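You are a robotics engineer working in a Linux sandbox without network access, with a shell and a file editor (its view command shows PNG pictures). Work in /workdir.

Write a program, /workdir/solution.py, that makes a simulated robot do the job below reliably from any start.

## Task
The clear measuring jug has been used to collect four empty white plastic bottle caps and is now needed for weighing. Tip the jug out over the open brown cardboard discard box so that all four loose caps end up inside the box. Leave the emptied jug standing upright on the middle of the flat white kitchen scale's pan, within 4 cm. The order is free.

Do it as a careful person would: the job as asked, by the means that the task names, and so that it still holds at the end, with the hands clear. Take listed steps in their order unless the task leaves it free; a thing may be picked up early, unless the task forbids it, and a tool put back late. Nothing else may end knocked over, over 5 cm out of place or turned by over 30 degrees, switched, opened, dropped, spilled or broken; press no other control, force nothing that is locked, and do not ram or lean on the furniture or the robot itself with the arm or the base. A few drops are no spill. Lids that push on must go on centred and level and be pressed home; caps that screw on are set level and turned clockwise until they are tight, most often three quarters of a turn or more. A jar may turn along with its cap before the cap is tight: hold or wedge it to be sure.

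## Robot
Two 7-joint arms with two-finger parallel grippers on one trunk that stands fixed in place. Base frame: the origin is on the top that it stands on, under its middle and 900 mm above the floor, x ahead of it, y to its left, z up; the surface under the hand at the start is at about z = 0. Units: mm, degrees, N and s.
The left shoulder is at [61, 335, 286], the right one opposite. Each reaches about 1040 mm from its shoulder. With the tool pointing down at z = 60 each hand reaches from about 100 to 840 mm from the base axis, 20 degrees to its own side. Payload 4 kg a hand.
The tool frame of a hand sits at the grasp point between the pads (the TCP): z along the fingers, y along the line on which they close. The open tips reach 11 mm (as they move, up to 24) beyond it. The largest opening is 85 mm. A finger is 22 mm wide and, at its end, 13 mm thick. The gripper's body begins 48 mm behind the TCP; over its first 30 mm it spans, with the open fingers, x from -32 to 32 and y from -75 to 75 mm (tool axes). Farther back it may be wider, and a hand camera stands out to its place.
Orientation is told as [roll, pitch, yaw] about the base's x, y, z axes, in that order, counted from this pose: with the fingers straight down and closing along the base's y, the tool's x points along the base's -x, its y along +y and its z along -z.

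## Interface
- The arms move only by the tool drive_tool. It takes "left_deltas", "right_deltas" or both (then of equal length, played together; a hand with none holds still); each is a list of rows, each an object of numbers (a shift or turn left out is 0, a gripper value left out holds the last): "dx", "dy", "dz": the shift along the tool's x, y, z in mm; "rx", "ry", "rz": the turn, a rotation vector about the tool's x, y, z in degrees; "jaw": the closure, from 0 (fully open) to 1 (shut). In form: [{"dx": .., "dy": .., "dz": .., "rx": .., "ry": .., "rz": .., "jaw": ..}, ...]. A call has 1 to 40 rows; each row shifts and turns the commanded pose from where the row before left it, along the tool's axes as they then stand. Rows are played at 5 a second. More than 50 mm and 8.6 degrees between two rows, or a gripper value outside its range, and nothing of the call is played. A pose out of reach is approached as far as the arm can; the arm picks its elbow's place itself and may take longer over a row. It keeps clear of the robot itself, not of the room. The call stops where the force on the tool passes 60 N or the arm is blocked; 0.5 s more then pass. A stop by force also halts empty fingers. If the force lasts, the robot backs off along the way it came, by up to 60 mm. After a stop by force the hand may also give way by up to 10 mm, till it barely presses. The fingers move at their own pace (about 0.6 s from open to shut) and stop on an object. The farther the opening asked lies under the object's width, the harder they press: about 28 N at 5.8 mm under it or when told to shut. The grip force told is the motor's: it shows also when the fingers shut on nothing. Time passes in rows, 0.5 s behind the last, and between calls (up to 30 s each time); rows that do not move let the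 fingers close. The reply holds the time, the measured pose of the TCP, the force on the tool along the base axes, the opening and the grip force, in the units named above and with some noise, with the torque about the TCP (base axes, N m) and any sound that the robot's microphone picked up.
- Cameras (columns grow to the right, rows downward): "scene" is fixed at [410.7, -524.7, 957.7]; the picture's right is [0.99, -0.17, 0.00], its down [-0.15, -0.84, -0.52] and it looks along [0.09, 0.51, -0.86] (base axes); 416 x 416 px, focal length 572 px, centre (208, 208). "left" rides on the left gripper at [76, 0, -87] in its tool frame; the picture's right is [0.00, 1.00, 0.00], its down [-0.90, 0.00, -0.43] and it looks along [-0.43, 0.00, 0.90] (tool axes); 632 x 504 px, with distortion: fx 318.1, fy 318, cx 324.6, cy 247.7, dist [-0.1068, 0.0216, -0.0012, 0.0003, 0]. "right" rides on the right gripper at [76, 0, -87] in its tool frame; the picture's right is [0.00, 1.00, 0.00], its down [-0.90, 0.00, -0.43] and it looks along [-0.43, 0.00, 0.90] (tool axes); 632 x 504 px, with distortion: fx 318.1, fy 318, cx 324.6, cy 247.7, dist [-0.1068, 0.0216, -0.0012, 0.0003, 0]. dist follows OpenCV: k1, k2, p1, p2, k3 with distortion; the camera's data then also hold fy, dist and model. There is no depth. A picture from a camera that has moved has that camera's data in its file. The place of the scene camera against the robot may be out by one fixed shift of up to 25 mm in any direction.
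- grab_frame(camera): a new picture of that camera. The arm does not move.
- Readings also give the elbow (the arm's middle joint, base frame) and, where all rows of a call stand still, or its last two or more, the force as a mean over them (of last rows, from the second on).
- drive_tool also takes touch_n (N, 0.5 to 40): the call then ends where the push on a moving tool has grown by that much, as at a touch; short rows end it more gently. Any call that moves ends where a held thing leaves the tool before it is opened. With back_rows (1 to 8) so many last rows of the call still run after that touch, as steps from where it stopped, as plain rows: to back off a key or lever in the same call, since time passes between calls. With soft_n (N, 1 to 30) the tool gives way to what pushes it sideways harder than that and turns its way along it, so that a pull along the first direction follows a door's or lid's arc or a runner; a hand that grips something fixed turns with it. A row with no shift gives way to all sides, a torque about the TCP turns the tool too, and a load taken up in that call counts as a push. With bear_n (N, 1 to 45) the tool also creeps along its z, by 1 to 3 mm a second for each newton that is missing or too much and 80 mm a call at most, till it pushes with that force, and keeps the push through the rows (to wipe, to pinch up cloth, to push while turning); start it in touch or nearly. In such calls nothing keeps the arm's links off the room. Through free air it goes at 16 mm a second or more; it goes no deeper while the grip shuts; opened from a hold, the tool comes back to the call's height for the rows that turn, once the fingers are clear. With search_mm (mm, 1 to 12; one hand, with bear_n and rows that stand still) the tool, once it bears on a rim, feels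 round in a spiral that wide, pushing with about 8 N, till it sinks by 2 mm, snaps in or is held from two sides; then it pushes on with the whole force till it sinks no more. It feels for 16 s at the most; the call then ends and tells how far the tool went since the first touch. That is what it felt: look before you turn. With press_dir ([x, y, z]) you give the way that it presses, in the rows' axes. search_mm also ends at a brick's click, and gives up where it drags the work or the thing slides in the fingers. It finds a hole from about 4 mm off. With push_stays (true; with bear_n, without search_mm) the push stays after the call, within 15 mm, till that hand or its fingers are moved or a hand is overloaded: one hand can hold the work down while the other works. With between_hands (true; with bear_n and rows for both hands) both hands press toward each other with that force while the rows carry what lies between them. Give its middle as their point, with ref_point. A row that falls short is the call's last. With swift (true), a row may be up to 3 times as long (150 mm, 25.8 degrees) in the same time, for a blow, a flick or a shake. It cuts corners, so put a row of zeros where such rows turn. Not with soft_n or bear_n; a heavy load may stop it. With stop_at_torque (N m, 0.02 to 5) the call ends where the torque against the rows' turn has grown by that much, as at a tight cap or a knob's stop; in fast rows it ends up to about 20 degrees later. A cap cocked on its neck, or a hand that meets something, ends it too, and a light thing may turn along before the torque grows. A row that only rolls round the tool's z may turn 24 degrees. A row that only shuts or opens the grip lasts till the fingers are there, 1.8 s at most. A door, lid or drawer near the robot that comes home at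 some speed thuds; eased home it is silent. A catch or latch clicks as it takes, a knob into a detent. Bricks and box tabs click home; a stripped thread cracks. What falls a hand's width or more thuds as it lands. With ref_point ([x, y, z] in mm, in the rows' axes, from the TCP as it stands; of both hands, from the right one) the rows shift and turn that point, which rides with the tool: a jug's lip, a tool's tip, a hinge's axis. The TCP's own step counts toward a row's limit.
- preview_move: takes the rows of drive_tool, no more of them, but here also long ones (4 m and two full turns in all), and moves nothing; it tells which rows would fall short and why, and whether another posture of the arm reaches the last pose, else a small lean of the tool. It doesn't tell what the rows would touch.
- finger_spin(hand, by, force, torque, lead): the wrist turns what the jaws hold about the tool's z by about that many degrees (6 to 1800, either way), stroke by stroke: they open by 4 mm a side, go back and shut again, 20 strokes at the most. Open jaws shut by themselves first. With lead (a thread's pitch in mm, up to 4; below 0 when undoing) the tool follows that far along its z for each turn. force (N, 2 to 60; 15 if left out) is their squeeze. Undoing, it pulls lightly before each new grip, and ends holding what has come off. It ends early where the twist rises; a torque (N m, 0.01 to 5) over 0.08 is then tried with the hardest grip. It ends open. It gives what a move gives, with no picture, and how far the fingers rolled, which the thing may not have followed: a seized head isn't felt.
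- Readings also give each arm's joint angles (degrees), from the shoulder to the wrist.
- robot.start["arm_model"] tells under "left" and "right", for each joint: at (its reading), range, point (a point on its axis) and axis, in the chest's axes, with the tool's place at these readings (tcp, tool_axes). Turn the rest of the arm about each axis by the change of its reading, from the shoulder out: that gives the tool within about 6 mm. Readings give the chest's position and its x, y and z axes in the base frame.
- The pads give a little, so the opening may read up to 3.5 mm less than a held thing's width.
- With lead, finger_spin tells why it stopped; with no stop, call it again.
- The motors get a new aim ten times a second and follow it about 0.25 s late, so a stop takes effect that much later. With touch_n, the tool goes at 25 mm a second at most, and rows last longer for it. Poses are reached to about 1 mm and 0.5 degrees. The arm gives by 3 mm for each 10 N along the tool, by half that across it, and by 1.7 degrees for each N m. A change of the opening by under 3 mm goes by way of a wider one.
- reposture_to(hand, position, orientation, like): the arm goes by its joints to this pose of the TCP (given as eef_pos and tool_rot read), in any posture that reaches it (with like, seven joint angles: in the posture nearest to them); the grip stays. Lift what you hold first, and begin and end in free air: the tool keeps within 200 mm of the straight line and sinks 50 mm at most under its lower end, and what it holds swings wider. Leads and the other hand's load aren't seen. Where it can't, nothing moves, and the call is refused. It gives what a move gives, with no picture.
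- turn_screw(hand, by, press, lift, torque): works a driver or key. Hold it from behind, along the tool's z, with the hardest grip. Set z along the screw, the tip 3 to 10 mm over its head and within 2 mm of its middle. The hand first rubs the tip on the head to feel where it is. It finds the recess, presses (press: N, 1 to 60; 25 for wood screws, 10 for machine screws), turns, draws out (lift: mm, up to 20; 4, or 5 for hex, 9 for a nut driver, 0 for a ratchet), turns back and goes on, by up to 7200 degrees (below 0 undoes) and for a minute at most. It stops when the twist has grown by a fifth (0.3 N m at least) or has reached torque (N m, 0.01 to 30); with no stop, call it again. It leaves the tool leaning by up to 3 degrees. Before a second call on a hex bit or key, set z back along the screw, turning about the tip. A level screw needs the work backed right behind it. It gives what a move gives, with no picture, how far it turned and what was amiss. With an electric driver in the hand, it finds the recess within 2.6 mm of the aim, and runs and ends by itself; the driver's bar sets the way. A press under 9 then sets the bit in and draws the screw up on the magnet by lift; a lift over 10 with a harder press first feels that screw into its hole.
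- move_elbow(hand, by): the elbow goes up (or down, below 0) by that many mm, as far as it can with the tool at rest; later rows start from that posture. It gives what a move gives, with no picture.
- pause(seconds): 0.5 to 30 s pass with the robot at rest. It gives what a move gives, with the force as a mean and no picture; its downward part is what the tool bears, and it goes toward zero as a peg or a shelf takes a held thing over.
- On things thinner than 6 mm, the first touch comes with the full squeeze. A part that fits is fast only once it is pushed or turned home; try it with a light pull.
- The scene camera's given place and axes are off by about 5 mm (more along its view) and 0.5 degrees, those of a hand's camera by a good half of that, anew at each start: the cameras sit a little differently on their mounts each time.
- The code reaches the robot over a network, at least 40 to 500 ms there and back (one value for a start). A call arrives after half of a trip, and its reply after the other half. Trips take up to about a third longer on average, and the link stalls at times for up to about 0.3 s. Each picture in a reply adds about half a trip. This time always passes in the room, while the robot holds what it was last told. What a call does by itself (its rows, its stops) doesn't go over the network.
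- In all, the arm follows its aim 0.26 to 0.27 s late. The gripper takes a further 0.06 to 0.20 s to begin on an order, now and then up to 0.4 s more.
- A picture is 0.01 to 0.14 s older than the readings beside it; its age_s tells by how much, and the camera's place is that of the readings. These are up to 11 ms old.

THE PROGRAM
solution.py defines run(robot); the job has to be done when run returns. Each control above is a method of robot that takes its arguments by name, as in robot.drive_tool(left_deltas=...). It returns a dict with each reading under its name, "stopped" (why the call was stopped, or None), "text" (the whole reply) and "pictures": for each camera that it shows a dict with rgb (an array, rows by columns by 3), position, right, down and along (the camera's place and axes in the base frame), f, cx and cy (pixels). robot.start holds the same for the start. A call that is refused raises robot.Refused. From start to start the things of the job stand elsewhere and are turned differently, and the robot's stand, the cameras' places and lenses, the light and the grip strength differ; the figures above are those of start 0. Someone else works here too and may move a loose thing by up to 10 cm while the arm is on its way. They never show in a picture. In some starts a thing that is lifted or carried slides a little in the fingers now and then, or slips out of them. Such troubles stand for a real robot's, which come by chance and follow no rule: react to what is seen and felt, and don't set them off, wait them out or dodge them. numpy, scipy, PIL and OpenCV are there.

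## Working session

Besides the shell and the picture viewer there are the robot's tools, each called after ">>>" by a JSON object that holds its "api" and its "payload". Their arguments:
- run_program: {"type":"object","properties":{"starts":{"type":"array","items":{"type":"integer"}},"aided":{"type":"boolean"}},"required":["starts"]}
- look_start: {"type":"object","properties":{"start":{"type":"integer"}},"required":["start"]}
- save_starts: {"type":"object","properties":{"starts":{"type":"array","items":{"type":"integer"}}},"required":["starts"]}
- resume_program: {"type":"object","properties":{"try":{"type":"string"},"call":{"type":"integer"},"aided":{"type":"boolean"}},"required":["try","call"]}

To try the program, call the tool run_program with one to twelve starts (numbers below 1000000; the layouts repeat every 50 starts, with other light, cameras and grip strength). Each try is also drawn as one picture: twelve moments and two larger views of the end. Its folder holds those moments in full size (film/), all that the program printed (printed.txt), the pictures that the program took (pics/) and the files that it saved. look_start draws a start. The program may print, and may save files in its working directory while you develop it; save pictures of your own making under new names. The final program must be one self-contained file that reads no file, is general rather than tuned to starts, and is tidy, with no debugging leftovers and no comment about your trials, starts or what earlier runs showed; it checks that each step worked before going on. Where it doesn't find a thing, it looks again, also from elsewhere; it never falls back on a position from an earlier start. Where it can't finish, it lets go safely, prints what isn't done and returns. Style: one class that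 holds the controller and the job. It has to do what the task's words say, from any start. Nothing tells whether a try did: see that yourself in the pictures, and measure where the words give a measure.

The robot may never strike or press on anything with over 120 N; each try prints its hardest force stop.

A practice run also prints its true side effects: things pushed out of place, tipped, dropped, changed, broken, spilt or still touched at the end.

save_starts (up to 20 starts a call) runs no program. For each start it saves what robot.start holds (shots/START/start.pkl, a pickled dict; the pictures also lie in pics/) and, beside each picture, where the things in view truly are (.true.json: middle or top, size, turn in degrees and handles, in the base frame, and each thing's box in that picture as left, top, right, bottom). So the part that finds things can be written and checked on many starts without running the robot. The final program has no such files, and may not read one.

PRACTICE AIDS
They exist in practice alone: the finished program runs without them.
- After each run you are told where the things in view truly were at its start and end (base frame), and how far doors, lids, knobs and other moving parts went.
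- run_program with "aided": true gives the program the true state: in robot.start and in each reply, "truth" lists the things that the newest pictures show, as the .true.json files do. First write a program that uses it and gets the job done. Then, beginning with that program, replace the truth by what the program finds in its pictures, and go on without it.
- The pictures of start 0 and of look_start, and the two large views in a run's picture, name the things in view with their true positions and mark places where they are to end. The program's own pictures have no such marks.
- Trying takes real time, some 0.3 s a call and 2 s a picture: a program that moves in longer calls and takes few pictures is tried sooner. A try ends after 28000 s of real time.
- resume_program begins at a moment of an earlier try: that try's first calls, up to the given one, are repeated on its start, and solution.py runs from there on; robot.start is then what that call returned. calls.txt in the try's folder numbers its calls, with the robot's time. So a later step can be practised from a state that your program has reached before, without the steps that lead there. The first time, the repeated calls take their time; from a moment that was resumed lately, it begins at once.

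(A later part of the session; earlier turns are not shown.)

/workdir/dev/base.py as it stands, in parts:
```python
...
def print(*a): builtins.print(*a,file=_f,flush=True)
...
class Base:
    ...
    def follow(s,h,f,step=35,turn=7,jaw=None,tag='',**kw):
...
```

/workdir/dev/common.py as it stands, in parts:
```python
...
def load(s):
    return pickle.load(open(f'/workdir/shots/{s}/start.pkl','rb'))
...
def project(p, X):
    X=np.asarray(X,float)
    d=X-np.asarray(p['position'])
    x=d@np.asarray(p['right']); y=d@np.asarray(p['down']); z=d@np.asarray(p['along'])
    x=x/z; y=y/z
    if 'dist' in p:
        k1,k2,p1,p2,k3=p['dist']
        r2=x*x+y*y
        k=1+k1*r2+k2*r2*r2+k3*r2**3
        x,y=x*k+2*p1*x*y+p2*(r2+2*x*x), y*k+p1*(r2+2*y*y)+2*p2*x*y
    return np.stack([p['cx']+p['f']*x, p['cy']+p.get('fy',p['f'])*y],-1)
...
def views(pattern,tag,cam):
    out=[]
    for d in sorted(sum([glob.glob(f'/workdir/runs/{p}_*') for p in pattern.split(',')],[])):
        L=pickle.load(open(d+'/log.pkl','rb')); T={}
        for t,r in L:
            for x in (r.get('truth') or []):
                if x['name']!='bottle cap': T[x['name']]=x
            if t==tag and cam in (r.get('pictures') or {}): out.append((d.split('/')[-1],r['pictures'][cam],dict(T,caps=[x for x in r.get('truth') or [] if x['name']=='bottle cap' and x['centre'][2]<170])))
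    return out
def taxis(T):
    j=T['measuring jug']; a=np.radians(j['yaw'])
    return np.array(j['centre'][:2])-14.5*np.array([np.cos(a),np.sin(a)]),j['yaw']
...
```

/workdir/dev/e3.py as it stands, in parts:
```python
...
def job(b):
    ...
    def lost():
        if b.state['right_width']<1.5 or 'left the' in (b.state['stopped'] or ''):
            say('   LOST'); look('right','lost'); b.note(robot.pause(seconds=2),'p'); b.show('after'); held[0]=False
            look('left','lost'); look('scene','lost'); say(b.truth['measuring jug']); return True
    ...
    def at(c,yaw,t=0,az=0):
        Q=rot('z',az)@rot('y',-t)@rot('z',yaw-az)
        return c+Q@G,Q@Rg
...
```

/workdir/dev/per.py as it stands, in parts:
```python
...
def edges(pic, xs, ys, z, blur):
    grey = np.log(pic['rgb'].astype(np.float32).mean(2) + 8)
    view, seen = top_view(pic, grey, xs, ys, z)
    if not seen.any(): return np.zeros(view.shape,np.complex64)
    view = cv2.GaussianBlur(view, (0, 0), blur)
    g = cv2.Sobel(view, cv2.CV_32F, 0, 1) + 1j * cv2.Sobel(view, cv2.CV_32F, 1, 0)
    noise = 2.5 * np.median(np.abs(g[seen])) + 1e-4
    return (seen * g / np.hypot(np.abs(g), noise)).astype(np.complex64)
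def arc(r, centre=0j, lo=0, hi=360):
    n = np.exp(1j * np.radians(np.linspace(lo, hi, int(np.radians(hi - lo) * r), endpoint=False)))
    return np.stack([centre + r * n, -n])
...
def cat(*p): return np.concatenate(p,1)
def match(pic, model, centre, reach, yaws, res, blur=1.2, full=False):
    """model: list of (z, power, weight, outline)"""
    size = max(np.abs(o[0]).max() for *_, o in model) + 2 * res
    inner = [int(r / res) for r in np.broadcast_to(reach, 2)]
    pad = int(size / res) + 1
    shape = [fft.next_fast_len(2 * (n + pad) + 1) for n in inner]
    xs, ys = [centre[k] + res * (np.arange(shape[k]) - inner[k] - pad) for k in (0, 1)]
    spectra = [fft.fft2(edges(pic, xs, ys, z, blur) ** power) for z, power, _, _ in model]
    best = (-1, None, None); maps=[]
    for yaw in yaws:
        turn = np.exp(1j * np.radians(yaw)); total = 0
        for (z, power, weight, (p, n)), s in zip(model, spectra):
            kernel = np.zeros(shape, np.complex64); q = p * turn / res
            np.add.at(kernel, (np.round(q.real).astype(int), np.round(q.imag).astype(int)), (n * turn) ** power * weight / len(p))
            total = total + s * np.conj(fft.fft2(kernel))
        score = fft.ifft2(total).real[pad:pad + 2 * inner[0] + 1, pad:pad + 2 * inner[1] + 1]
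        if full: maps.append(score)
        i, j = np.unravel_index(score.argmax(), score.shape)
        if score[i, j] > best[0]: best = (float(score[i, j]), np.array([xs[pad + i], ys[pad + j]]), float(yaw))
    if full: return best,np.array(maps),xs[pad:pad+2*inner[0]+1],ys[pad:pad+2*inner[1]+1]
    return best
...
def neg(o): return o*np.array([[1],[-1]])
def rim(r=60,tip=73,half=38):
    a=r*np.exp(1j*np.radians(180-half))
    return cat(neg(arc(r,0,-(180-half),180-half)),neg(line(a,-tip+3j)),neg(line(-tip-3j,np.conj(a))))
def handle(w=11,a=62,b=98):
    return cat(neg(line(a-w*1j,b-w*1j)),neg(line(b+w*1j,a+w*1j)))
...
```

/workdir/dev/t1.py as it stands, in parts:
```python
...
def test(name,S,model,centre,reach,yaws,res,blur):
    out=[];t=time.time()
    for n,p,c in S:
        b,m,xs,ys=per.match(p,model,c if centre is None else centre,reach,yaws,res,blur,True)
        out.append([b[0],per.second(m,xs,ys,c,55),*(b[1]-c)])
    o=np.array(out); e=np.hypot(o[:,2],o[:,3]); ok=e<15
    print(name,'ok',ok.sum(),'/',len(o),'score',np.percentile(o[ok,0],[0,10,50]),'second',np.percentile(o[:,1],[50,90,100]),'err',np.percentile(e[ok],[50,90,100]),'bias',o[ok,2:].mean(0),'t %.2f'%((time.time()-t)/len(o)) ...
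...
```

View /workdir/dev/z.png

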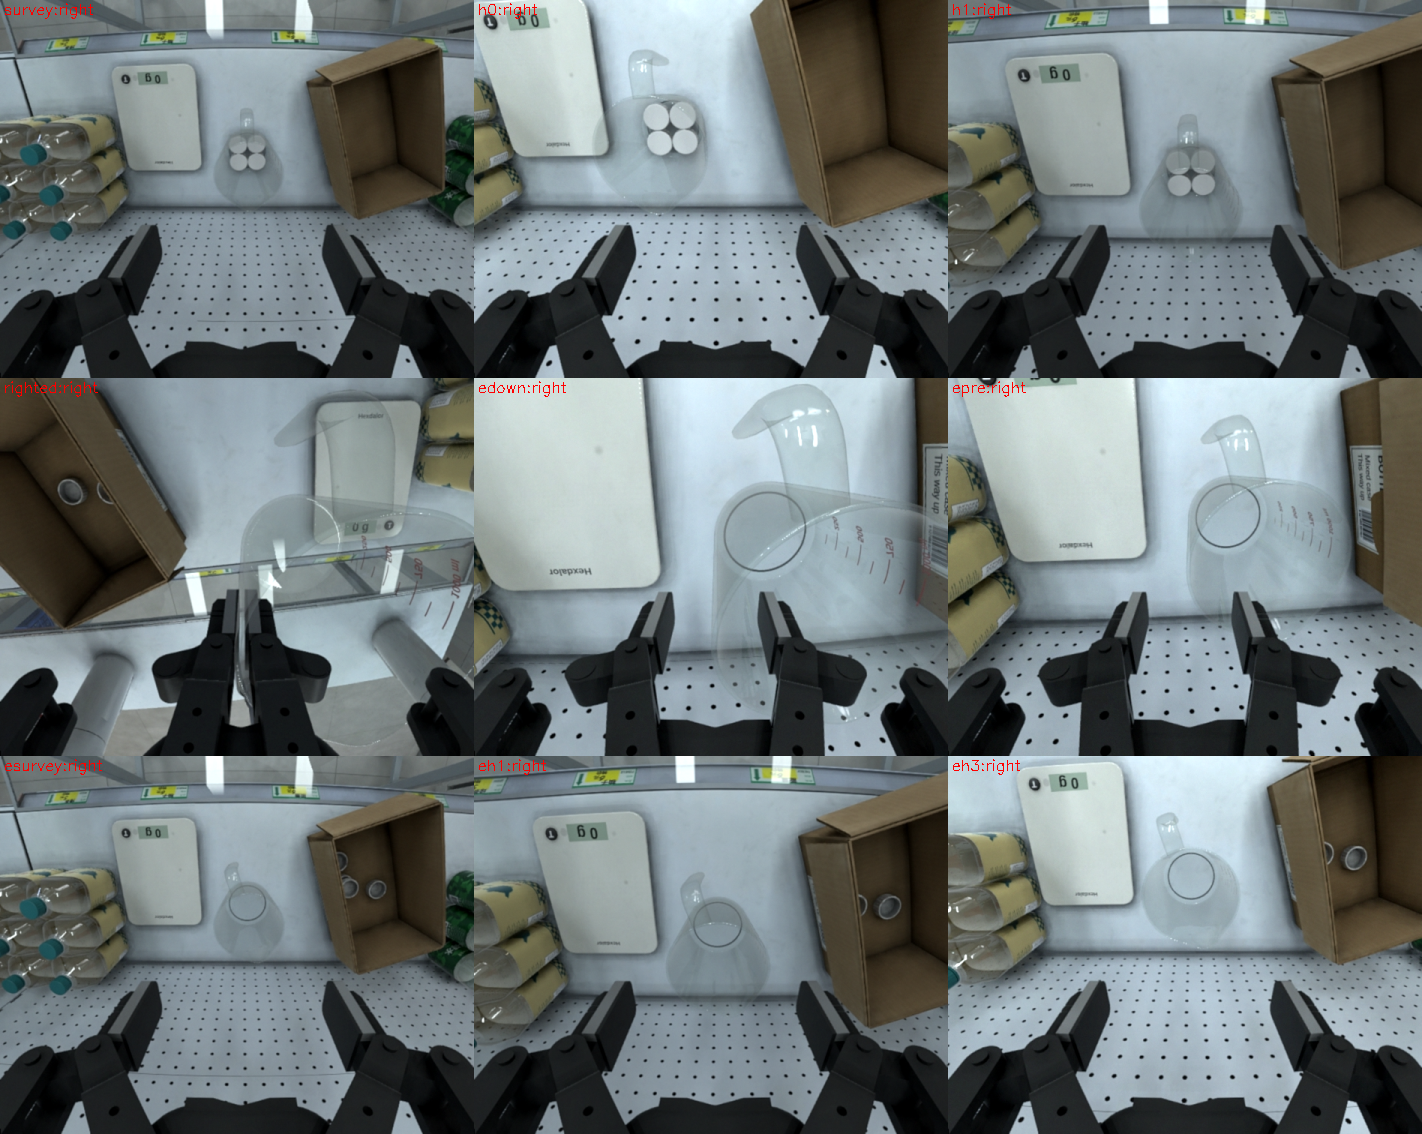

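```bash
cd /workdir/dev; python - <<'EOF'
s=open('per.py').read()
s=s.replace("spectra = [fft.fft2(edges(pic, xs, ys, z, blur) ** power) for z, power, _, _ in model]","pics = pic if isinstance(pic,list) else [pic]\n    spectra = [fft.fft2(np.mean([edges(p, xs, ys, z, blur) ** power for p in pics],0)) for z, power, _, _ in model]")
open('per.py','w').write(s)
EOF
cat > t11.py <<'EOF'
from t1 import *
from per import arc,line,cat,rim,handle,neg
def S(tag,pat='007'): return [(n,p,taxis(T)[0]) for n,p,T in views(pat,tag,'right')]
for r,d in ((40.5,1.5),(40.5,2),(40,2),(41,2),(40.5,3)):
    print(r,d)
    M=[(1,1,1,cat(arc(r-d),neg(arc(r+d))))]
    for tag in ('esurvey','eh1','epre','edown'):
        test(tag,S(tag),M,(480,50),(270,480),[0],1.5,0.8)
EOF
python t11.py
cat > t12.py <<'EOF'
from common import *
import per, time
from per import arc,line,cat,rim,handle
np.set_printoptions(precision=2,suppress=True,linewidth=200)
V={t:views('007',t,'right') for t in 'survey h0 h1 h2 h3 above pre esurvey eh0 eh1 eh2 eh3 epre'.split()}
def t(name,tags,M,blur,reach=6,res=1):
    o=[]; yaws=np.arange(0,360,5)
    for k in range(12):
        c,y=taxis(V[tags[0]][k][2])
        b,m,xs,ys=per.match([V[t][k][1] for t in tags],M,c,reach,yaws,res,blur,True)
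        d=np.abs((yaws-y+180)%360-180); s=m.max((1,2))
        o.append([s[d<12].max(),s[(d>25)].max(),(b[2]-y+180)%360-180,*(b[1]-c)])
    o=np.array(o); print(name,tags,'true',np.percentile(o[:,0],[0,50]),'false',np.percentile(o[:,1],[50,100]),'minmargin %.2f'%(o[:,0]-o[:,1]).min(),'yawerr',np.abs(o[:,2]).max())
for tags in (['h3'],['h0','h2'],['h0','h1','h2'],['h0','h2','h3'],['eh0','eh1','eh2']):
    t('handle',tags,[(132,1,1,handle(11.5))],1)
    t('both',tags,[(145,1,.5,rim()),(132,1,.5,handle(11.5))],1)
EOF
python t12.py
```

```text
40.5 1.5
esurvey ok 12 / 12 score [0.7  0.77 0.84] second [0.25 0.28 0.33] err [3.82 7.68 8.15] bias [-1.49 -1.28] t 0.13 []
eh1 ok 12 / 12 score [0.7  0.76 0.85] second [0.23 0.25 0.28] err [3.64 6.41 7.12] bias [-1.49 -1.03] t 0.13 []
epre ok 12 / 12 score [0.63 0.65 0.85] second [0.23 0.25 0.28] err [3.76 6.39 8.15] bias [-1.24 -1.16] t 0.14 []
edown ok 12 / 12 score [0.52 0.59 0.75] second [0.22 0.24 0.25] err [3.29 5.08 8.15] bias [-1.49 -0.78] t 0.14 []
40.5 2
esurvey ok 12 / 12 score [0.82 0.88 0.9 ] second [0.3  0.33 0.39] err [3.82 7.68 8.15] bias [-1.49 -1.28] t 0.12 []
eh1 ok 12 / 12 score [0.82 0.86 0.92] second [0.27 0.3  0.33] err [3.64 7.05 7.22] bias [-1.37 -1.03] t 0.12 []
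epre ok 12 / 12 score [0.79 0.8  0.93] second [0.26 0.29 0.32] err [3.76 6.39 7.12] bias [-1.24 -1.16] t 0.13 []
edown ok 12 / 12 score [0.69 0.77 0.87] second [0.24 0.27 0.28] err [3.18 5.08 8.15] bias [-1.37 -0.78] t 0.12 []
40 2
esurvey ok 12 / 12 score [0.87 0.88 0.93] second [0.29 0.33 0.36] err [3.82 7.68 8.15] bias [-1.49 -1.28] t 0.13 []
eh1 ok 12 / 12 score [0.8  0.91 0.94] second [0.29 0.33 0.33] err [3.64 7.05 7.22] bias [-1.37 -1.03] t 0.11 []
epre ok 12 / 12 score [0.65 0.86 0.95] second [0.27 0.32 0.35] err [3.76 6.39 7.12] bias [-1.24 -1.03] t 0.11 []
edown ok 12 / 12 score [0.49 0.8  0.92] second [0.27 0.28 0.28] err [3.18 5.08 8.15] bias [-1.37 -0.66] t 0.13 []
41 2
esurvey ok 12 / 12 score [0.69 0.72 0.83] second [0.29 0.35 0.39] err [3.82 7.68 8.15] bias [-1.49 -1.28] t 0.13 []
eh1 ok 12 / 12 score [0.62 0.73 0.84] second [0.28 0.3  0.33] err [3.64 6.41 8.33] bias [-1.62 -1.03] t 0.11 []
epre ok 12 / 12 score [0.57 0.6  0.83] second [0.25 0.3  0.31] err [3.76 6.39 8.15] bias [-1.24 -1.28] t 0.11 []
edown ok 12 / 12 score [0.45 0.53 0.74] second [0.25 0.29 0.29] err [3.29 5.08 8.15] bias [-1.49 -0.78] t 0.12 []
40.5 3
esurvey ok 12 / 12 score [0.82 0.84 0.87] second [0.33 0.41 0.43] err [3.82 7.68 9.23] bias [-1.62 -1.41] t 0.11 []
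eh1 ok 12 / 12 score [0.81 0.86 0.87] second [0.34 0.37 0.39] err [3.64 6.41 8.33] bias [-1.62 -1.03] t 0.10 []
epre ok 12 / 12 score [0.81 0.83 0.88] second [0.33 0.35 0.38] err [3.76 6.39 7.12] bias [-1.37 -1.28] t 0.12 []
edown ok 12 / 12 score [0.73 0.78 0.84] second [0.31 0.34 0.34] err [3.64 5.29 8.15] bias [-1.62 -1.16] t 0.12 []
handle ['h3'] true [0.66 0.8 ] false [0.39 0.59] minmargin 0.07 yawerr 4.0
both ['h3'] true [0.54 0.63] false [0.39 0.47] minmargin 0.11 yawerr 3.0
handle ['h0', 'h2'] true [0.26 0.56] false [0.31 0.56] minmargin -0.06 yawerr 95.0
both ['h0', 'h2'] true [0.22 0.37] false [0.3  0.37] minmargin -0.04 yawerr 59.0
handle ['h0', 'h1', 'h2'] true [0.2  0.55] false [0.18 0.32] minmargin 0.02 yawerr 3.0
both ['h0', 'h1', 'h2'] true [0.21 0.38] false [0.21 0.25] minmargin 0.03 yawerr 3.0
handle ['h0', 'h2', 'h3'] true [0.23 0.62] false [0.23 0.44] minmargin 0.02 yawerr 3.0
both ['h0', 'h2', 'h3'] true [0.31 0.44] false [0.29 0.35] minmargin 0.06 yawerr 3.0
handle ['eh0', 'eh1', 'eh2'] true [0.19 0.52] false [0.19 0.38] minmargin 0.03 yawerr 4.0
both ['eh0', 'eh1', 'eh2'] true [0.18 0.35] false [0.23 0.29] minmargin 0.03 yawerr 4.0
```

```bash
cd /workdir/dev; cat > sol.py <<'EOF'
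"""Tip the bottle caps from the measuring jug into the discard box, then stand the jug on the scale.

The right hand pinches the jug's wall from above and does the work; the left hand keeps out of
the way and lends its camera. Lengths are in mm and angles in degrees, in the base frame.
"""
from collections import namedtuple

import cv2
import numpy as np
from scipy import fft
from scipy.spatial.transform import Rotation, Slerp

# The things
CAPS = 4
CAP_RADIUS, CAP_TOP = 19.5, 20.5
JUG_HEIGHT, RIM_RADIUS, FOOT_RADIUS = 145.0, 60.0, 40.3
BOX_HEIGHT, BOX_SIZE = 150.0, np.array([260.0, 180.0])
PAN_HEIGHT = 18.0

# The part of the shelf that is searched, as a grid
GRID = 2.0
SHELF_X, SHELF_Y = np.arange(160.0, 780.0, GRID), np.arange(-420.0, 600.0, GRID)

# The grip, from the middle of the jug's mouth; the hand leans as the wall does
GRIP_POINT = np.array([0.0, -56.5, -30.0])
GRIP_LEAN = 4.0
JAW_OPEN, JAW_SHUT = 0.4, 1.0
WALL_WIDTHS = (1.5, 9.0)

# The way of the jug's mouth. It is tipped part of the way before it goes over the box, which
# keeps the wrist bent and the elbow up; the caps stay put until the jug is past level.
CARRY_HEIGHT = 335.0
TURNING_PLACE = np.array([400.0, -40.0, CARRY_HEIGHT])
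POUR_HEADING = 85.0
POUR_YAW = POUR_HEADING - 270.0
CARRY_TILT, LEVEL_TILT, POUR_TILT = 75.0, 92.0, 122.0

# Where the right hand, and the left hand's camera, look from
SEARCH_PLACES = ((420, -30, 430), (420, 140, 430), (420, -200, 430), (330, -30, 400))
WATCH_PLACES = ((400, 400, 680), (350, 340, 700), (460, 360, 700))
WATCH_TARGET = (330, 270, 100)
WATCH_POSTURE = [-28, 0, 0, 60, -20, 105, 20]

PLACING_TOLERANCE = 22.0
ATTEMPTS = 8

DOWN = np.diag([-1.0, 1.0, -1.0])
UP = np.array([0.0, 0.0, 1.0])

Match = namedtuple("Match", "score place yaw")
Box = namedtuple("Box", "place size yaw")


class JugJob:
    """The controller of both arms, the eyes and the job itself."""

    def __init__(self, robot):
        self.robot = robot
        self.state = robot.start
        self.scale = None
        self.box = None
        self.taken_from = None
        self.holding = False
        self.emptied = False
        self.boxed = 0
        self.build_models()

    # ------------------------------------------------------------------ the job

    def run(self):
        for _ in range(ATTEMPTS):
            if self.attempt(self.work):
                self.report()
                return
            self.attempt(self.withdraw)
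        self.attempt(self.give_up)
        if not self.emptied:
            print("Not done: the caps are not tipped into the box.")
        print("Not done: the emptied jug does not stand on the middle of the scale.")

    def attempt(self, step):
        try:
            step()
        except (RuntimeError, self.robot.Refused) as setback:
            print(f"Setback: {setback}")
            return False
        return True

    def work(self):
        """Do whatever is still to be done; a step that did not work raises RuntimeError."""
        if not self.holding:
            self.box = self.find_box()
            jug = self.find_jug()
            if self.emptied and self.on_pan(jug):
                return
            self.pick_up(jug)
        if not self.emptied:
            self.pour()
            self.check_pour()
        self.put_on_scale()

    def pick_up(self, jug):
        """Pinch the wall clear of handle and spout, looking again at each stage, and lift."""
        self.hover([jug[0], jug[1], jug[2] + 340])
        picture = self.look("right")
        jug = self.confirm_jug(picture, jug, 30)
        yaw = self.grip_side(jug, self.see_handle(picture, jug)) + 90
        turn = self.turn("z", yaw)
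        if abs(yaw) > 30:
            self.hover(self.pose("right")[0], yaw)
        self.reach([(jug + (JUG_HEIGHT + 75) * UP, turn)], jaw=JAW_OPEN)
        jug = self.confirm_jug(self.look("right"), jug, 12)
        if self.reach([(jug + JUG_HEIGHT * UP, turn)], step=10, touch_n=6):
            raise RuntimeError("the fingers met something on their way down to the jug")
        self.confirm_jug(self.look("right"), jug, 10)
        self.grip(JAW_SHUT)
        self.taken_from = jug
        self.holding = True
        self.check_grip()
        self.reach([(jug + (JUG_HEIGHT + 30) * UP, turn)], step=10)
        self.reach([([jug[0], jug[1], CARRY_HEIGHT], turn)])

    def pour(self):
        """Tip the jug over the middle of the box, gripped side up, and right it again."""
        self.swing(TURNING_PLACE, POUR_YAW)
        self.reach([(TURNING_PLACE, self.tipped(CARRY_TILT))])
        self.box = self.find_box()
        before = self.look("left")
        self.reach([self.pouring_pose(CARRY_TILT)])
        if self.box_moved(before, self.look("left")):
            raise RuntimeError("the box has moved")
        self.reach([self.pouring_pose(tilt) for tilt in np.linspace(CARRY_TILT, LEVEL_TILT, 4)])
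        self.reach([self.pouring_pose(tilt) for tilt in np.linspace(LEVEL_TILT, POUR_TILT, 7)],
                   turn_step=2)
        self.state = self.robot.pause(seconds=0.5)
        self.withdraw()

    def pouring_pose(self, tilt):
        """The jug's pose with its lip over the box and its foot above the bottles beside it."""
        foot_drop = JUG_HEIGHT * np.cos(np.radians(tilt))
        lip = (self.box.place + self.turn("z", POUR_HEADING) @ [35, 0, 0]
               + (BOX_HEIGHT + 50 + max(0.0, 40 + foot_drop)) * UP)
        return lip + self.tipped(tilt) @ [0, -RIM_RADIUS, 0], self.tipped(tilt)

    def check_pour(self):
        """Count the caps in the box; as some may hide others, also look into the jug."""
        self.swing(self.above_scale(), POUR_YAW)
        self.boxed = self.count_boxed()
        if self.boxed < CAPS and self.cap_in_jug(self.look("right")):
            raise RuntimeError("a cap is still in the jug")
        self.emptied = True

    def put_on_scale(self):
        self.swing(self.above_scale(), POUR_YAW)
        self.scale = self.find_scale()
        pan = self.scale.place
        self.swing([pan[0], pan[1], CARRY_HEIGHT], POUR_YAW)
        self.reach([(pan + (JUG_HEIGHT + 40) * UP, self.tipped(0))])
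        seen = self.see_scale(self.look("right"), self.scale)
        if seen and np.linalg.norm(seen.place - pan) > 15:
            self.scale = seen
            raise RuntimeError("the scale has moved")
        self.set_down(pan)
        picture = self.look("right")
        self.scale = self.see_scale(picture, self.scale) or self.scale
        if not self.on_pan(self.confirm_jug(picture, pan, 100)):
            raise RuntimeError("the jug stands off the middle of the pan")

    def set_down(self, place):
        """Lower the upright jug until it touches, let go and lift the hand out of it."""
        turn = self.jug_pose()[1]
        if not self.reach([(place + (JUG_HEIGHT - 12) * UP, turn)], step=4, touch_n=3):
            raise RuntimeError("the jug found nothing to stand on")
        self.holding = False
        self.withdraw()

    def withdraw(self):
        """Bring the right hand, with or without the jug, upright to the carrying height."""
        if not self.holding:
            self.grip(JAW_OPEN)
        mouth, turn = self.jug_pose()
        above = [mouth[0], mouth[1], max(mouth[2], CARRY_HEIGHT)]
        tilt = np.degrees(np.arccos(np.clip(turn[2, 2], -1, 1)))
        if tilt < 20:
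            self.reach([(above, turn)])
        else:
            turn = self.tipped(min(tilt, CARRY_TILT + 5))
            self.reach([(above, turn), (TURNING_PLACE, turn)])
            self.reach([(TURNING_PLACE, self.tipped(0))])

    def give_up(self):
        """Put the jug back where it was taken from."""
        if self.holding:
            place = self.taken_from
            self.swing([place[0], place[1], CARRY_HEIGHT], 0)
            self.set_down(place)

    def report(self):
        if self.boxed >= CAPS:
            print("Done: the four caps are in the box and the empty jug stands on the scale.")
        else:
            print(f"The empty jug stands on the scale; {self.boxed} caps can be told apart in the box.")

    def above_scale(self):
        """A place beside the pan's middle from which the camera sees the scale past the jug."""
        return np.array([self.scale.place[0], self.scale.place[1] + 40, CARRY_HEIGHT])

    def on_pan(self, jug):
        return np.linalg.norm(jug - self.scale.place) < PLACING_TOLERANCE

    def grip_side(self, jug, handle):
        """The bearing of the piece of wall to pinch, within the range of the wrist."""
        beside_bottles = jug[1] < self.scale.place[1] + 60
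        wanted = POUR_YAW - 90 if beside_bottles else -90

        def cost(side):
            knuckle = jug + self.turn("z", side) @ [110, 0, 0]
            blocked = self.inside(knuckle, self.box.place, self.box.size / 2 + 20, self.box.yaw)
            if handle is not None:
                from_handle = abs((side - handle + 180) % 360 - 180)
                blocked = blocked or not 50 <= from_handle <= 120
            return blocked, abs(side - wanted)

        return min(range(-300, -69, 5), key=cost)

    # ------------------------------------------------------------------ searching

    def find_jug(self):
        """The foot of the standing jug; the scale is looked for along with it."""
        for place in SEARCH_PLACES:
            self.hover(place)
            picture = self.look("right")
            self.scale = self.see_scale(picture) or self.scale
            jug = self.see_jug(picture) if self.scale else None
            if jug is not None:
                return jug
        raise RuntimeError("no standing jug is in sight" if self.scale else "the scale is not in sight")

    def confirm_jug(self, picture, expected, tolerance):
        jug = self.see_jug(picture, expected)
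        if jug is None or np.linalg.norm(jug - expected) > tolerance:
            raise RuntimeError("the jug is not where it was expected")
        return jug

    def find_scale(self):
        """Look for the scale with the jug in the hand."""
        start = self.jug_pose()[0]
        for shift in ([0, 0, 0], [0, 80, 50], [-60, -40, 60]):
            self.swing(start + shift, POUR_YAW)
            picture = self.look("right")
            scale = self.see_scale(picture, self.scale) or self.see_scale(picture)
            if scale:
                return scale
        raise RuntimeError("the scale is not in sight")

    def find_box(self):
        for place in WATCH_PLACES:
            self.watch(place)
            box = self.see_box(self.look("left"))
            if box:
                return box
        raise RuntimeError("the box is not in sight")

    def count_boxed(self):
        """How many caps the box holds at least, seen from above."""
        count = 0
        for shift in ([0, 0, 0], [-50, 30, 0]):
            place = self.box.place + shift + 520 * UP
            self.drive("left", [self.camera_pose(place, self.box.place - [60, 0, 0])])
            count = max(count, self.see_boxed(self.look("left")))
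            if count >= CAPS:
                break
        self.watch(WATCH_PLACES[0])
        return count

    # ------------------------------------------------------------------ seeing

    def see_jug(self, picture, near=None):
        """The jug is told by the caps packed on its floor or by the dark ring under its foot."""
        centre, reach = self.search_area(near)
        models = [(self.foot_model, [0])]
        if not self.emptied:
            models.append((self.caps_model, range(0, 90, 10)))
        found = []
        for model, yaws in models:
            for height in (0.0, PAN_HEIGHT):
                match = self.match(picture, model, centre + height * UP, reach, yaws, 1.5)
                on_scale = self.inside(match.place, self.scale.place, (100, 85), self.scale.yaw)
                if match.score > 0.58 and on_scale == (height > 0):
                    found.append(match)
        return max(found, key=lambda match: match.score).place if found else None

    def see_handle(self, picture, jug):
        """The bearing of the handle, or None where it does not show clearly."""
        match = self.match(picture, self.rim_model, jug, (6, 6), range(0, 360, 5), 1.0)
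        return match.yaw if match.score > 0.48 else None

    def cap_in_jug(self, picture):
        foot = self.jug_pose()[0] - JUG_HEIGHT * UP
        return self.match(picture, self.cap_model, foot, (36, 36), [0], 1.5).score > 0.7

    def see_scale(self, picture, last=None):
        """The middle of the pan: anywhere on the shelf, or near where it was last seen."""
        centre, reach = self.search_area(last.place if last else None)
        yaws = last.yaw + np.arange(-28, 29, 4) if last else range(0, 360, 4)
        match = self.match(picture, self.scale_model, centre + PAN_HEIGHT * UP, reach, yaws, 3.0)
        return match if match.score > (0.5 if last else 0.58) else None

    def see_box(self, picture):
        """The box's footprint: what looks like cardboard both at its foot and at its rim."""
        footprint = self.cardboard(picture, 0.0) & self.cardboard(picture, BOX_HEIGHT)
        footprint = cv2.morphologyEx(footprint, cv2.MORPH_OPEN, np.ones((7, 7), np.uint8))
        for contour in cv2.findContours(footprint, cv2.RETR_EXTERNAL, cv2.CHAIN_APPROX_SIMPLE)[0]:
            points = np.float32([SHELF_X[contour[:, 0, 1]], SHELF_Y[contour[:, 0, 0]]]).T
            middle, size, yaw = cv2.minAreaRect(points)
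            if size[0] < size[1]:
                size, yaw = size[::-1], yaw + 90
            if np.all(np.abs(size - BOX_SIZE) < 30):
                return Box(np.array([*middle, 0.0]), np.array(size), yaw)
        return None

    def box_moved(self, before, after):
        """Whether cardboard shows near the box where there was none; the arm hides the rest."""
        old = cv2.dilate(self.cardboard(before, BOX_HEIGHT), np.ones((9, 9), np.uint8))
        near = self.inside(self.shelf_grid(), self.box.place, self.box.size / 2 + 110, self.box.yaw)
        new = np.uint8((self.cardboard(after, BOX_HEIGHT) > old) & near)
        return cv2.erode(new, np.ones((3, 3), np.uint8)).sum() * GRID ** 2 > 600

    def see_boxed(self, picture):
        """Each colourless patch on the box's floor takes a least number of caps to cover."""
        box = self.see_box(picture) or self.box
        warmth = self.top_view(picture, self.tints(picture)[0], SHELF_X, SHELF_Y, CAP_TOP)[0]
        floor = self.inside(self.shelf_grid(), box.place, box.size / 2, box.yaw)
        white = np.uint8((warmth < 0.7 * np.median(warmth[floor])) & floor)
        areas = cv2.connectedComponentsWithStats(white)[2][1:, cv2.CC_STAT_AREA] * GRID ** 2
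        covers = areas / (np.pi * CAP_RADIUS ** 2)
        return int(np.ceil(covers[(covers > 0.25) & (covers < CAPS + 1.5)] / 1.3).sum())

    def cardboard(self, picture, height):
        warmth, green = self.tints(picture)
        brown = np.float32((warmth > 0.3) & (green > -0.1) & (green < 0.15))
        view, seen = self.top_view(picture, brown, SHELF_X, SHELF_Y, height)
        return np.uint8(seen & (view > 0.5))

    def tints(self, picture):
        """Red against blue, and green against both, with the bare shelf taken as grey."""
        logs = np.log(cv2.GaussianBlur(np.float32(picture["rgb"]), (0, 0), 1) + 2)
        view, seen = self.top_view(picture, logs, SHELF_X[::4], SHELF_Y[::4], 0.0)
        light = view[seen].mean(axis=1)
        logs -= np.median(view[seen][light >= np.median(light)], axis=0)
        red, green, blue = np.moveaxis(logs, 2, 0)
        return red - blue, green - (red + blue) / 2

    # ------------------------------------------------------------------ outlines

    def build_models(self):
        """A model is a list of (height, signed, weight, outline).

        An outline is two rows of complex numbers: points, and the ways in which the picture
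        gets lighter there. An outline that is not signed matches an edge of either sense.
        """
        arc, line, join = self.arc, self.line, np.hstack
        top = CAP_RADIUS - 1
        packed = join([arc(top, CAP_RADIUS * (1 + 1j) * 1j ** k, inward=True) for k in range(4)])
        self.cap_model = [(CAP_TOP, True, 1.0, arc(top, inward=True))]
        self.caps_model = [(CAP_TOP, True, 1.0, packed)]
        self.foot_model = [(1.0, True, 1.0, join([arc(FOOT_RADIUS - 2.3, inward=True),
                                                   arc(FOOT_RADIUS + 2.3)]))]
        spout = RIM_RADIUS * np.exp(1j * np.radians(142))
        rim = join([arc(RIM_RADIUS, span=(-142, 142)), line(spout, -73 + 3j),
                    line(-73 - 3j, spout.conjugate())])
        handle = join([line(62 - 11.5j, 98 - 11.5j), line(98 + 11.5j, 62 + 11.5j)])
        self.rim_model = [(JUG_HEIGHT, True, 0.5, rim), (JUG_HEIGHT - 13, True, 0.5, handle)]
        display_and_key = join([self.oblong(-116, -91, 30, 0), arc(9, -103 - 55j)])
        self.scale_model = [(0.0, False, 0.6, self.oblong(-128, 92, 85, 20)),
                            (0.0, True, 0.4, display_and_key)]

    @staticmethod
    def arc(radius, centre=0j, span=(0, 360), inward=False):
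        count = int(np.radians(span[1] - span[0]) * radius)
        way = np.exp(1j * np.radians(np.linspace(*span, count, endpoint=False)))
        return np.stack([centre + radius * way, -way if inward else way])

    @staticmethod
    def line(start, end):
        points = np.linspace(start, end, int(abs(end - start)))
        return np.stack([points, np.full(points.shape, -1j * (end - start) / abs(end - start))])

    def oblong(self, near, far, half_width, radius):
        side = half_width - radius
        corners = [complex(far - radius, side), complex(near + radius, side),
                   complex(near + radius, -side), complex(far - radius, -side)]
        parts = []
        for k, corner in enumerate(corners):
            out = radius * 1j ** (k + 1)
            parts += [self.arc(radius, corner, (90 * k, 90 * k + 90)),
                      self.line(corner + out, corners[(k + 1) % 4] + out)]
        return np.hstack(parts)

    def match(self, picture, model, centre, reach, yaws, cell):
        """The place and turn, on the level of centre, where a model best fits the edges."""
        margin = int(max(np.abs(outline[0]).max() for *_, outline in model) / cell) + 3
        counts = [2 * int(extent / cell) + 1 for extent in reach]
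        shape = [fft.next_fast_len(count + 2 * margin) for count in counts]
        xs, ys = (centre[k] + cell * (np.arange(shape[k]) - counts[k] // 2 - margin) for k in (0, 1))
        spectra = [fft.fft2(self.edges(picture, xs, ys, centre[2] + height) ** (1 if signed else 2))
                   for height, signed, _, _ in model]
        best = Match(-1.0, centre, 0.0)
        for yaw in yaws:
            total = 0
            for (_, signed, weight, outline), spectrum in zip(model, spectra):
                points, ways = outline * np.exp(1j * np.radians(yaw))
                cells = tuple(np.rint([points.real / cell, points.imag / cell]).astype(int))
                kernel = np.zeros(shape, np.complex64)
                np.add.at(kernel, cells, ways ** (1 if signed else 2) * weight / len(points))
                total = total + spectrum * fft.fft2(kernel).conj()
            scores = fft.ifft2(total).real[margin:margin + counts[0], margin:margin + counts[1]]
            i, j = np.unravel_index(scores.argmax(), scores.shape)
            if scores[i, j] > best.score:
                place = np.array([xs[margin + i], ys[margin + j], centre[2]])
                best = Match(float(scores[i, j]), place, float(yaw))
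        return best

    def edges(self, picture, xs, ys, height):
        """The gradient of a top view as complex numbers: near 1 at an edge, near 0 in the grain."""
        grey = np.log(np.float32(picture["rgb"]).mean(axis=2) + 8)
        view, seen = self.top_view(picture, grey, xs, ys, height)
        view = cv2.GaussianBlur(view, (0, 0), 0.9)
        gradient = cv2.Sobel(view, cv2.CV_32F, 0, 1) + 1j * cv2.Sobel(view, cv2.CV_32F, 1, 0)
        grain = 2.5 * np.median(np.abs(gradient[seen])) if seen.any() else 1.0
        return np.complex64(seen * gradient / np.hypot(np.abs(gradient), grain + 1e-4))

    @staticmethod
    def top_view(picture, image, xs, ys, height):
        """An image resampled on a level grid, and which of the cells the camera sees."""
        points = np.stack(np.broadcast_arrays(xs[:, None], ys[None, :], height), axis=-1)
        axes = np.transpose([picture["right"], picture["down"], picture["along"]])
        x, y, depth = np.moveaxis(np.float32((points - picture["position"]) @ axes), 2, 0)
        x, y = x / np.maximum(depth, 1), y / np.maximum(depth, 1)
        k1, k2, p1, p2, k3 = picture.get("dist", (0, 0, 0, 0, 0))
        r2 = np.minimum(x * x + y * y, 4)
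        radial = 1 + r2 * (k1 + r2 * (k2 + r2 * k3))
        u = picture["cx"] + picture["f"] * (x * radial + 2 * p1 * x * y + p2 * (r2 + 2 * x * x))
        v = picture["cy"] + picture.get("fy", picture["f"]) * (
            y * radial + 2 * p2 * x * y + p1 * (r2 + 2 * y * y))
        seen = (r2 < 4) & (u > 1) & (v > 1) & (u < image.shape[1] - 2) & (v < image.shape[0] - 2)
        view = cv2.remap(image, np.float32(u), np.float32(v), cv2.INTER_CUBIC,
                         borderMode=cv2.BORDER_REPLICATE)
        return view, seen

    @staticmethod
    def search_area(near):
        """Middle and half size of the whole shelf, or of the surroundings of a place."""
        if near is None:
            return np.array([SHELF_X.mean(), SHELF_Y.mean(), 0.0]), (np.ptp(SHELF_X) / 2, np.ptp(SHELF_Y) / 2)
        return np.array([near[0], near[1], 0.0]), (130, 130)

    @staticmethod
    def shelf_grid():
        return np.stack(np.broadcast_arrays(SHELF_X[:, None], SHELF_Y[None, :], 0.0), axis=-1)

    def inside(self, points, middle, half_size, yaw):
        local = (points - middle) @ self.turn("z", yaw)
        return np.all(np.abs(local[..., :2]) < half_size, axis=-1)

    def look(self, camera):
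        return self.robot.grab_frame(camera=camera)["pictures"][camera]

    # ------------------------------------------------------------------ moving

    @staticmethod
    def turn(axes, angles):
        return Rotation.from_euler(axes, angles, degrees=True).as_matrix()

    def tipped(self, tilt):
        """The jug's rotation when it is tipped with its gripped side on top."""
        return self.turn("zyz", [POUR_YAW - POUR_HEADING, -tilt, POUR_HEADING])

    def pose(self, hand):
        rotation = self.turn("xyz", self.state[f"{hand}_tool_rot"]) @ DOWN
        return np.array(self.state[f"{hand}_eef_pos"], float), rotation

    def jug_pose(self):
        """The mouth and rotation of a jug that sits in the right hand as it was gripped."""
        position, rotation = self.pose("right")
        turn = rotation @ DOWN @ self.turn("x", -GRIP_LEAN)
        return position - turn @ GRIP_POINT, turn

    def yaws_to(self, yaw):
        """Stages of a turn of the right hand about the vertical that the wrist can follow."""
        now = (self.state["right_tool_rot"][2] + 290) % 360 - 290
        return np.linspace(now, yaw, 5)[1:]

    def hover(self, position, yaw=0):
        """Move the empty right hand, pointing straight down."""
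        positions = np.linspace(self.pose("right")[0], position, 5)[1:]
        self.drive("right", [(place, self.turn("z", angle) @ DOWN)
                             for place, angle in zip(positions, self.yaws_to(yaw))])

    def swing(self, mouth, yaw):
        """Carry the upright jug to a place, and turn it there."""
        stages = [(mouth, self.turn("z", angle)) for angle in self.yaws_to(yaw)]
        self.reach([(mouth, self.jug_pose()[1])] + stages)

    def reach(self, jug_poses, **options):
        """Move the right hand through these (mouth, rotation) poses of the jug."""
        lean = self.turn("x", GRIP_LEAN) @ DOWN
        poses = [(mouth + turn @ GRIP_POINT, turn @ lean) for mouth, turn in jug_poses]
        return self.drive("right", poses, **options)

    def watch(self, place):
        """Hold the left camera high over the shelf, out of the right arm's way."""
        position, rotation = self.camera_pose(place, WATCH_TARGET)
        if np.linalg.norm(position - self.pose("left")[0]) > 10:
            angles = Rotation.from_matrix(rotation @ DOWN).as_euler("xyz", degrees=True)
            self.state = self.robot.reposture_to(hand="left", position=position.tolist(),
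                                                 orientation=angles.tolist(), like=WATCH_POSTURE)
            if self.state["stopped"]:
                raise RuntimeError(f"the left arm was stopped: {self.state['stopped']}")

    def camera_pose(self, place, target):
        """The left hand's pose that puts its camera at place, facing target, its top edge ahead."""
        mount = self.robot.start["pictures"]["left"]
        position = np.array(self.robot.start["left_eef_pos"])
        rotation = self.turn("xyz", self.robot.start["left_tool_rot"]) @ DOWN
        offset = rotation.T @ (mount["position"] - position)
        mount_axes = rotation.T @ np.transpose([mount["right"], mount["down"], mount["along"]])
        along = np.subtract(target, place) / np.linalg.norm(np.subtract(target, place))
        right = np.cross(along, [1, 0, 0]) / np.linalg.norm(along[1:])
        rotation = np.transpose([right, np.cross(along, right), along]) @ mount_axes.T
        return place - rotation @ offset, rotation

    def drive(self, hand, poses, step=35, turn_step=7, jaw=None, **options):
        """Move a hand through these (position, rotation) poses; tell whether a touch ended it."""
        positions, rotations = zip(self.pose(hand), *poses)
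        positions, rotations = np.array(positions), Rotation.from_matrix(np.array(rotations))
        shifts = np.linalg.norm(np.diff(positions, axis=0), axis=1) / step
        turns = np.degrees((rotations[:-1].inv() * rotations[1:]).magnitude()) / turn_step
        marks = np.append(0, np.cumsum(np.maximum(shifts, turns) + 1e-6))
        times = np.linspace(0, marks[-1], int(np.ceil(marks[-1])) + 1)
        positions = np.transpose([np.interp(times, marks, axis) for axis in positions.T])
        rotations = Slerp(marks, rotations)(times)
        steps = np.hstack([rotations[:-1].inv().apply(np.diff(positions, axis=0)),
                           (rotations[:-1].inv() * rotations[1:]).as_rotvec(degrees=True)])
        rows = [dict(zip(("dx", "dy", "dz", "rx", "ry", "rz"), row)) for row in steps.tolist()]
        if jaw is not None:
            rows[0]["jaw"] = jaw
        for first in range(0, len(rows), 40):
            self.state = self.robot.drive_tool(**{f"{hand}_deltas": rows[first:first + 40]}, **options)
            self.check_grip()
            if self.state["stopped"]:
                if "touch_n" in options:
                    return True
                raise RuntimeError(f"the {hand} arm was stopped: {self.state['stopped']}")
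        if np.linalg.norm(self.pose(hand)[0] - positions[-1]) > 20:
            raise RuntimeError(f"the {hand} hand fell short of its aim")
        return False

    def grip(self, jaw):
        self.state = self.robot.drive_tool(right_deltas=[{"jaw": jaw}])

    def check_grip(self):
        if self.holding and not WALL_WIDTHS[0] < self.state["right_width"] < WALL_WIDTHS[1]:
            self.holding = False
            raise RuntimeError("the jug's wall is not between the fingers")


def run(robot):
    JugJob(robot).run()
EOF
cat > tail.py <<'EOF'


# ---- development wrapper
import pickle, time
np.set_printoptions(precision=1, suppress=True, linewidth=200)
class Dev(JugJob):
    def __init__(s, robot):
        s.f = open('trace.txt', 'w'); s.log = []; super().__init__(robot)
    def t(s, *a): print(*a, file=s.f, flush=True)
    def who(s):
        import sys
        f = sys._getframe(2); names = []
        while f and len(names) < 2:
            if f.f_code.co_name not in ('reach', 'hover', 'swing', 'drive', 'w', '<listcomp>'): names.append(f.f_code.co_name)
            f = f.f_back
        return '<'.join(names)
    def show(s, tag, h='right'):
        r = s.state
        ex = [l[:200] for l in r['text'].split('\n') if not l.startswith(('left_', 'right_', 'chest', 'time_s', 'left joints', 'right joints', 'stops so'))]
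        s.t(tag, h[0], 't', r['time_s'], np.round(r[h+'_eef_pos']).astype(int).tolist(), 'Fz', r[h+'_contact_force'][2], 'w', r[h+'_width'], r[h+'_grasp_force'], 'q', np.round(r[h+'_joint angles']).astype(int).tolist(), 'el', round(r[h+'_elbow'][2]), *ex)
    def drive(s, hand, poses, **k):
        tag = s.who()
        try: return super().drive(hand, poses, **k)
        finally: s.show(tag, hand)
    def grip(s, jaw): super().grip(jaw); s.show('grip')
    def look(s, c):
        r = s.robot.grab_frame(camera=c); p = r['pictures'][c]; s.log.append((s.who(), c, p, r.get('truth'))); s.t(' look', len(s.log)-1, c)
        return p
    def match(s, picture, model, *a):
        m = super().match(picture, model, *a)
        s.t('   ', [k for k, v in vars(s).items() if v is model][0], '%.2f' % m.score, m.place, m.yaw); return m
for _n in ('see_box', 'box_moved', 'see_boxed', 'grip_side'):
    def _w(n):
        def w(s, *a):
            r = getattr(JugJob, n)(s, *a); s.t('   ', n, r); return r
        return w
    setattr(Dev, _n, _w(_n))
def run(robot):
    j = Dev(robot)
    try: j.run()
    finally: pickle.dump(j.log, open('looks.pkl', 'wb'))
EOF
cat > t13.py <<'EOF'
from common import *
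import sol, time
class R: start=load(0)
j=sol.JugJob(R)
print(j.camera_pose((400,400,680),(330,270,100)))
print(j.tipped(0).round(2), j.tipped(75)@sol.GRIP_POINT)
j.box=sol.Box(np.array([430,300,0.]),np.array([260,180.]),0); print([j.pouring_pose(t)[0].round() for t in (75,92,122)])
A=views('005,006','check','left'); print([j.see_boxed(p) for n,p,T in A if not setattr(j,'box',sol.Box(np.r_[T['delivery carton']['centre'][:2],0],np.array([260,180.]),T['delivery carton']['yaw']))])
out=[]
for (n,p,T),(_,q,_) in zip(views('005,006,007','t75','left'),views('005,006,007','go','left')):
    j.box=j.see_box(p); out.append(j.box_moved(p,q))
print(out)
for n,p,T in views('007','survey','right')[:4]:
    t=time.time(); j.scale=j.see_scale(p); t1=time.time(); print(j.scale,T['kitchen scale pan']['top'],j.see_jug(p),taxis(T),t1-t,time.time()-t1)
EOF
python t13.py
```

```text
(array([356.2674712 , 376.3966544 , 576.68049889]), array([[ 9.46440832e-01, -1.45893747e-04,  3.22719743e-01],
       [ 7.08752420e-02, -9.75499529e-01, -2.08265980e-01],
       [ 3.14840948e-01,  2.20005515e-01, -9.23242774e-01]]))
[[-1.   -0.09 -0.  ]
 [ 0.09 -1.    0.  ]
 [ 0.   -0.    1.  ]] [ 3.80008197 43.43513568 46.81023783]
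[array([434., 350., 335.]), array([433., 333., 295.]), array([430., 303., 251.])]
[3, 4, 4, 4, 4, 4, 4, 4, 5, 4, 4, 4, 4, 4, 4, 4, 4, 4, 4, 3]
[np.False_, np.False_, np.False_, np.False_, np.False_, np.False_, np.False_, np.False_, np.False_, np.False_, np.False_, np.False_, np.False_, np.False_, np.False_, np.False_, np.False_, np.False_, np.False_, np.False_, np.False_, np.False_, np.False_, np.False_, np.False_, np.False_, np.False_, np.False_, np.False_, np.False_, np.False_, np.False_]
Match(score=0.7482790946960449, place=array([ 502., -250.,   18.]), yaw=0.0) [498.0, -255.0, 18.0] [505. -61.   0.] (array([499.5, -65. ]), 180.0) 1.3913178443908691 0.7485027313232422
Match(score=0.7881191968917847, place=array([ 448., -157.,   18.]), yaw=0.0) [448.0, -155.0, 18.0] [449.5  32.    0. ] (array([449.5,  35. ]), 180.0) 1.1323339939117432 1.0021321773529053
Match(score=0.788327693939209, place=array([ 451., -205.,   18.]), yaw=0.0) [448.0, -205.0, 18.0] [500.5 -19.    0. ] (array([499.49116699, -18.4939573 ]), -178.0) 1.7782816886901855 1.2216153144836426
Match(score=0.73811936378479, place=array([ 397., -157.,   18.]), yaw=0.0) [398.0, -155.0, 18.0] [415.  17.   0.] (array([417.99407552,  19.24712385]), 15.0) 1.749206304550171 0.9998366832733154
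```

```bash
cd /workdir/dev; cat sol.py tail.py > ../solution.py
```

```text
(no output)
```

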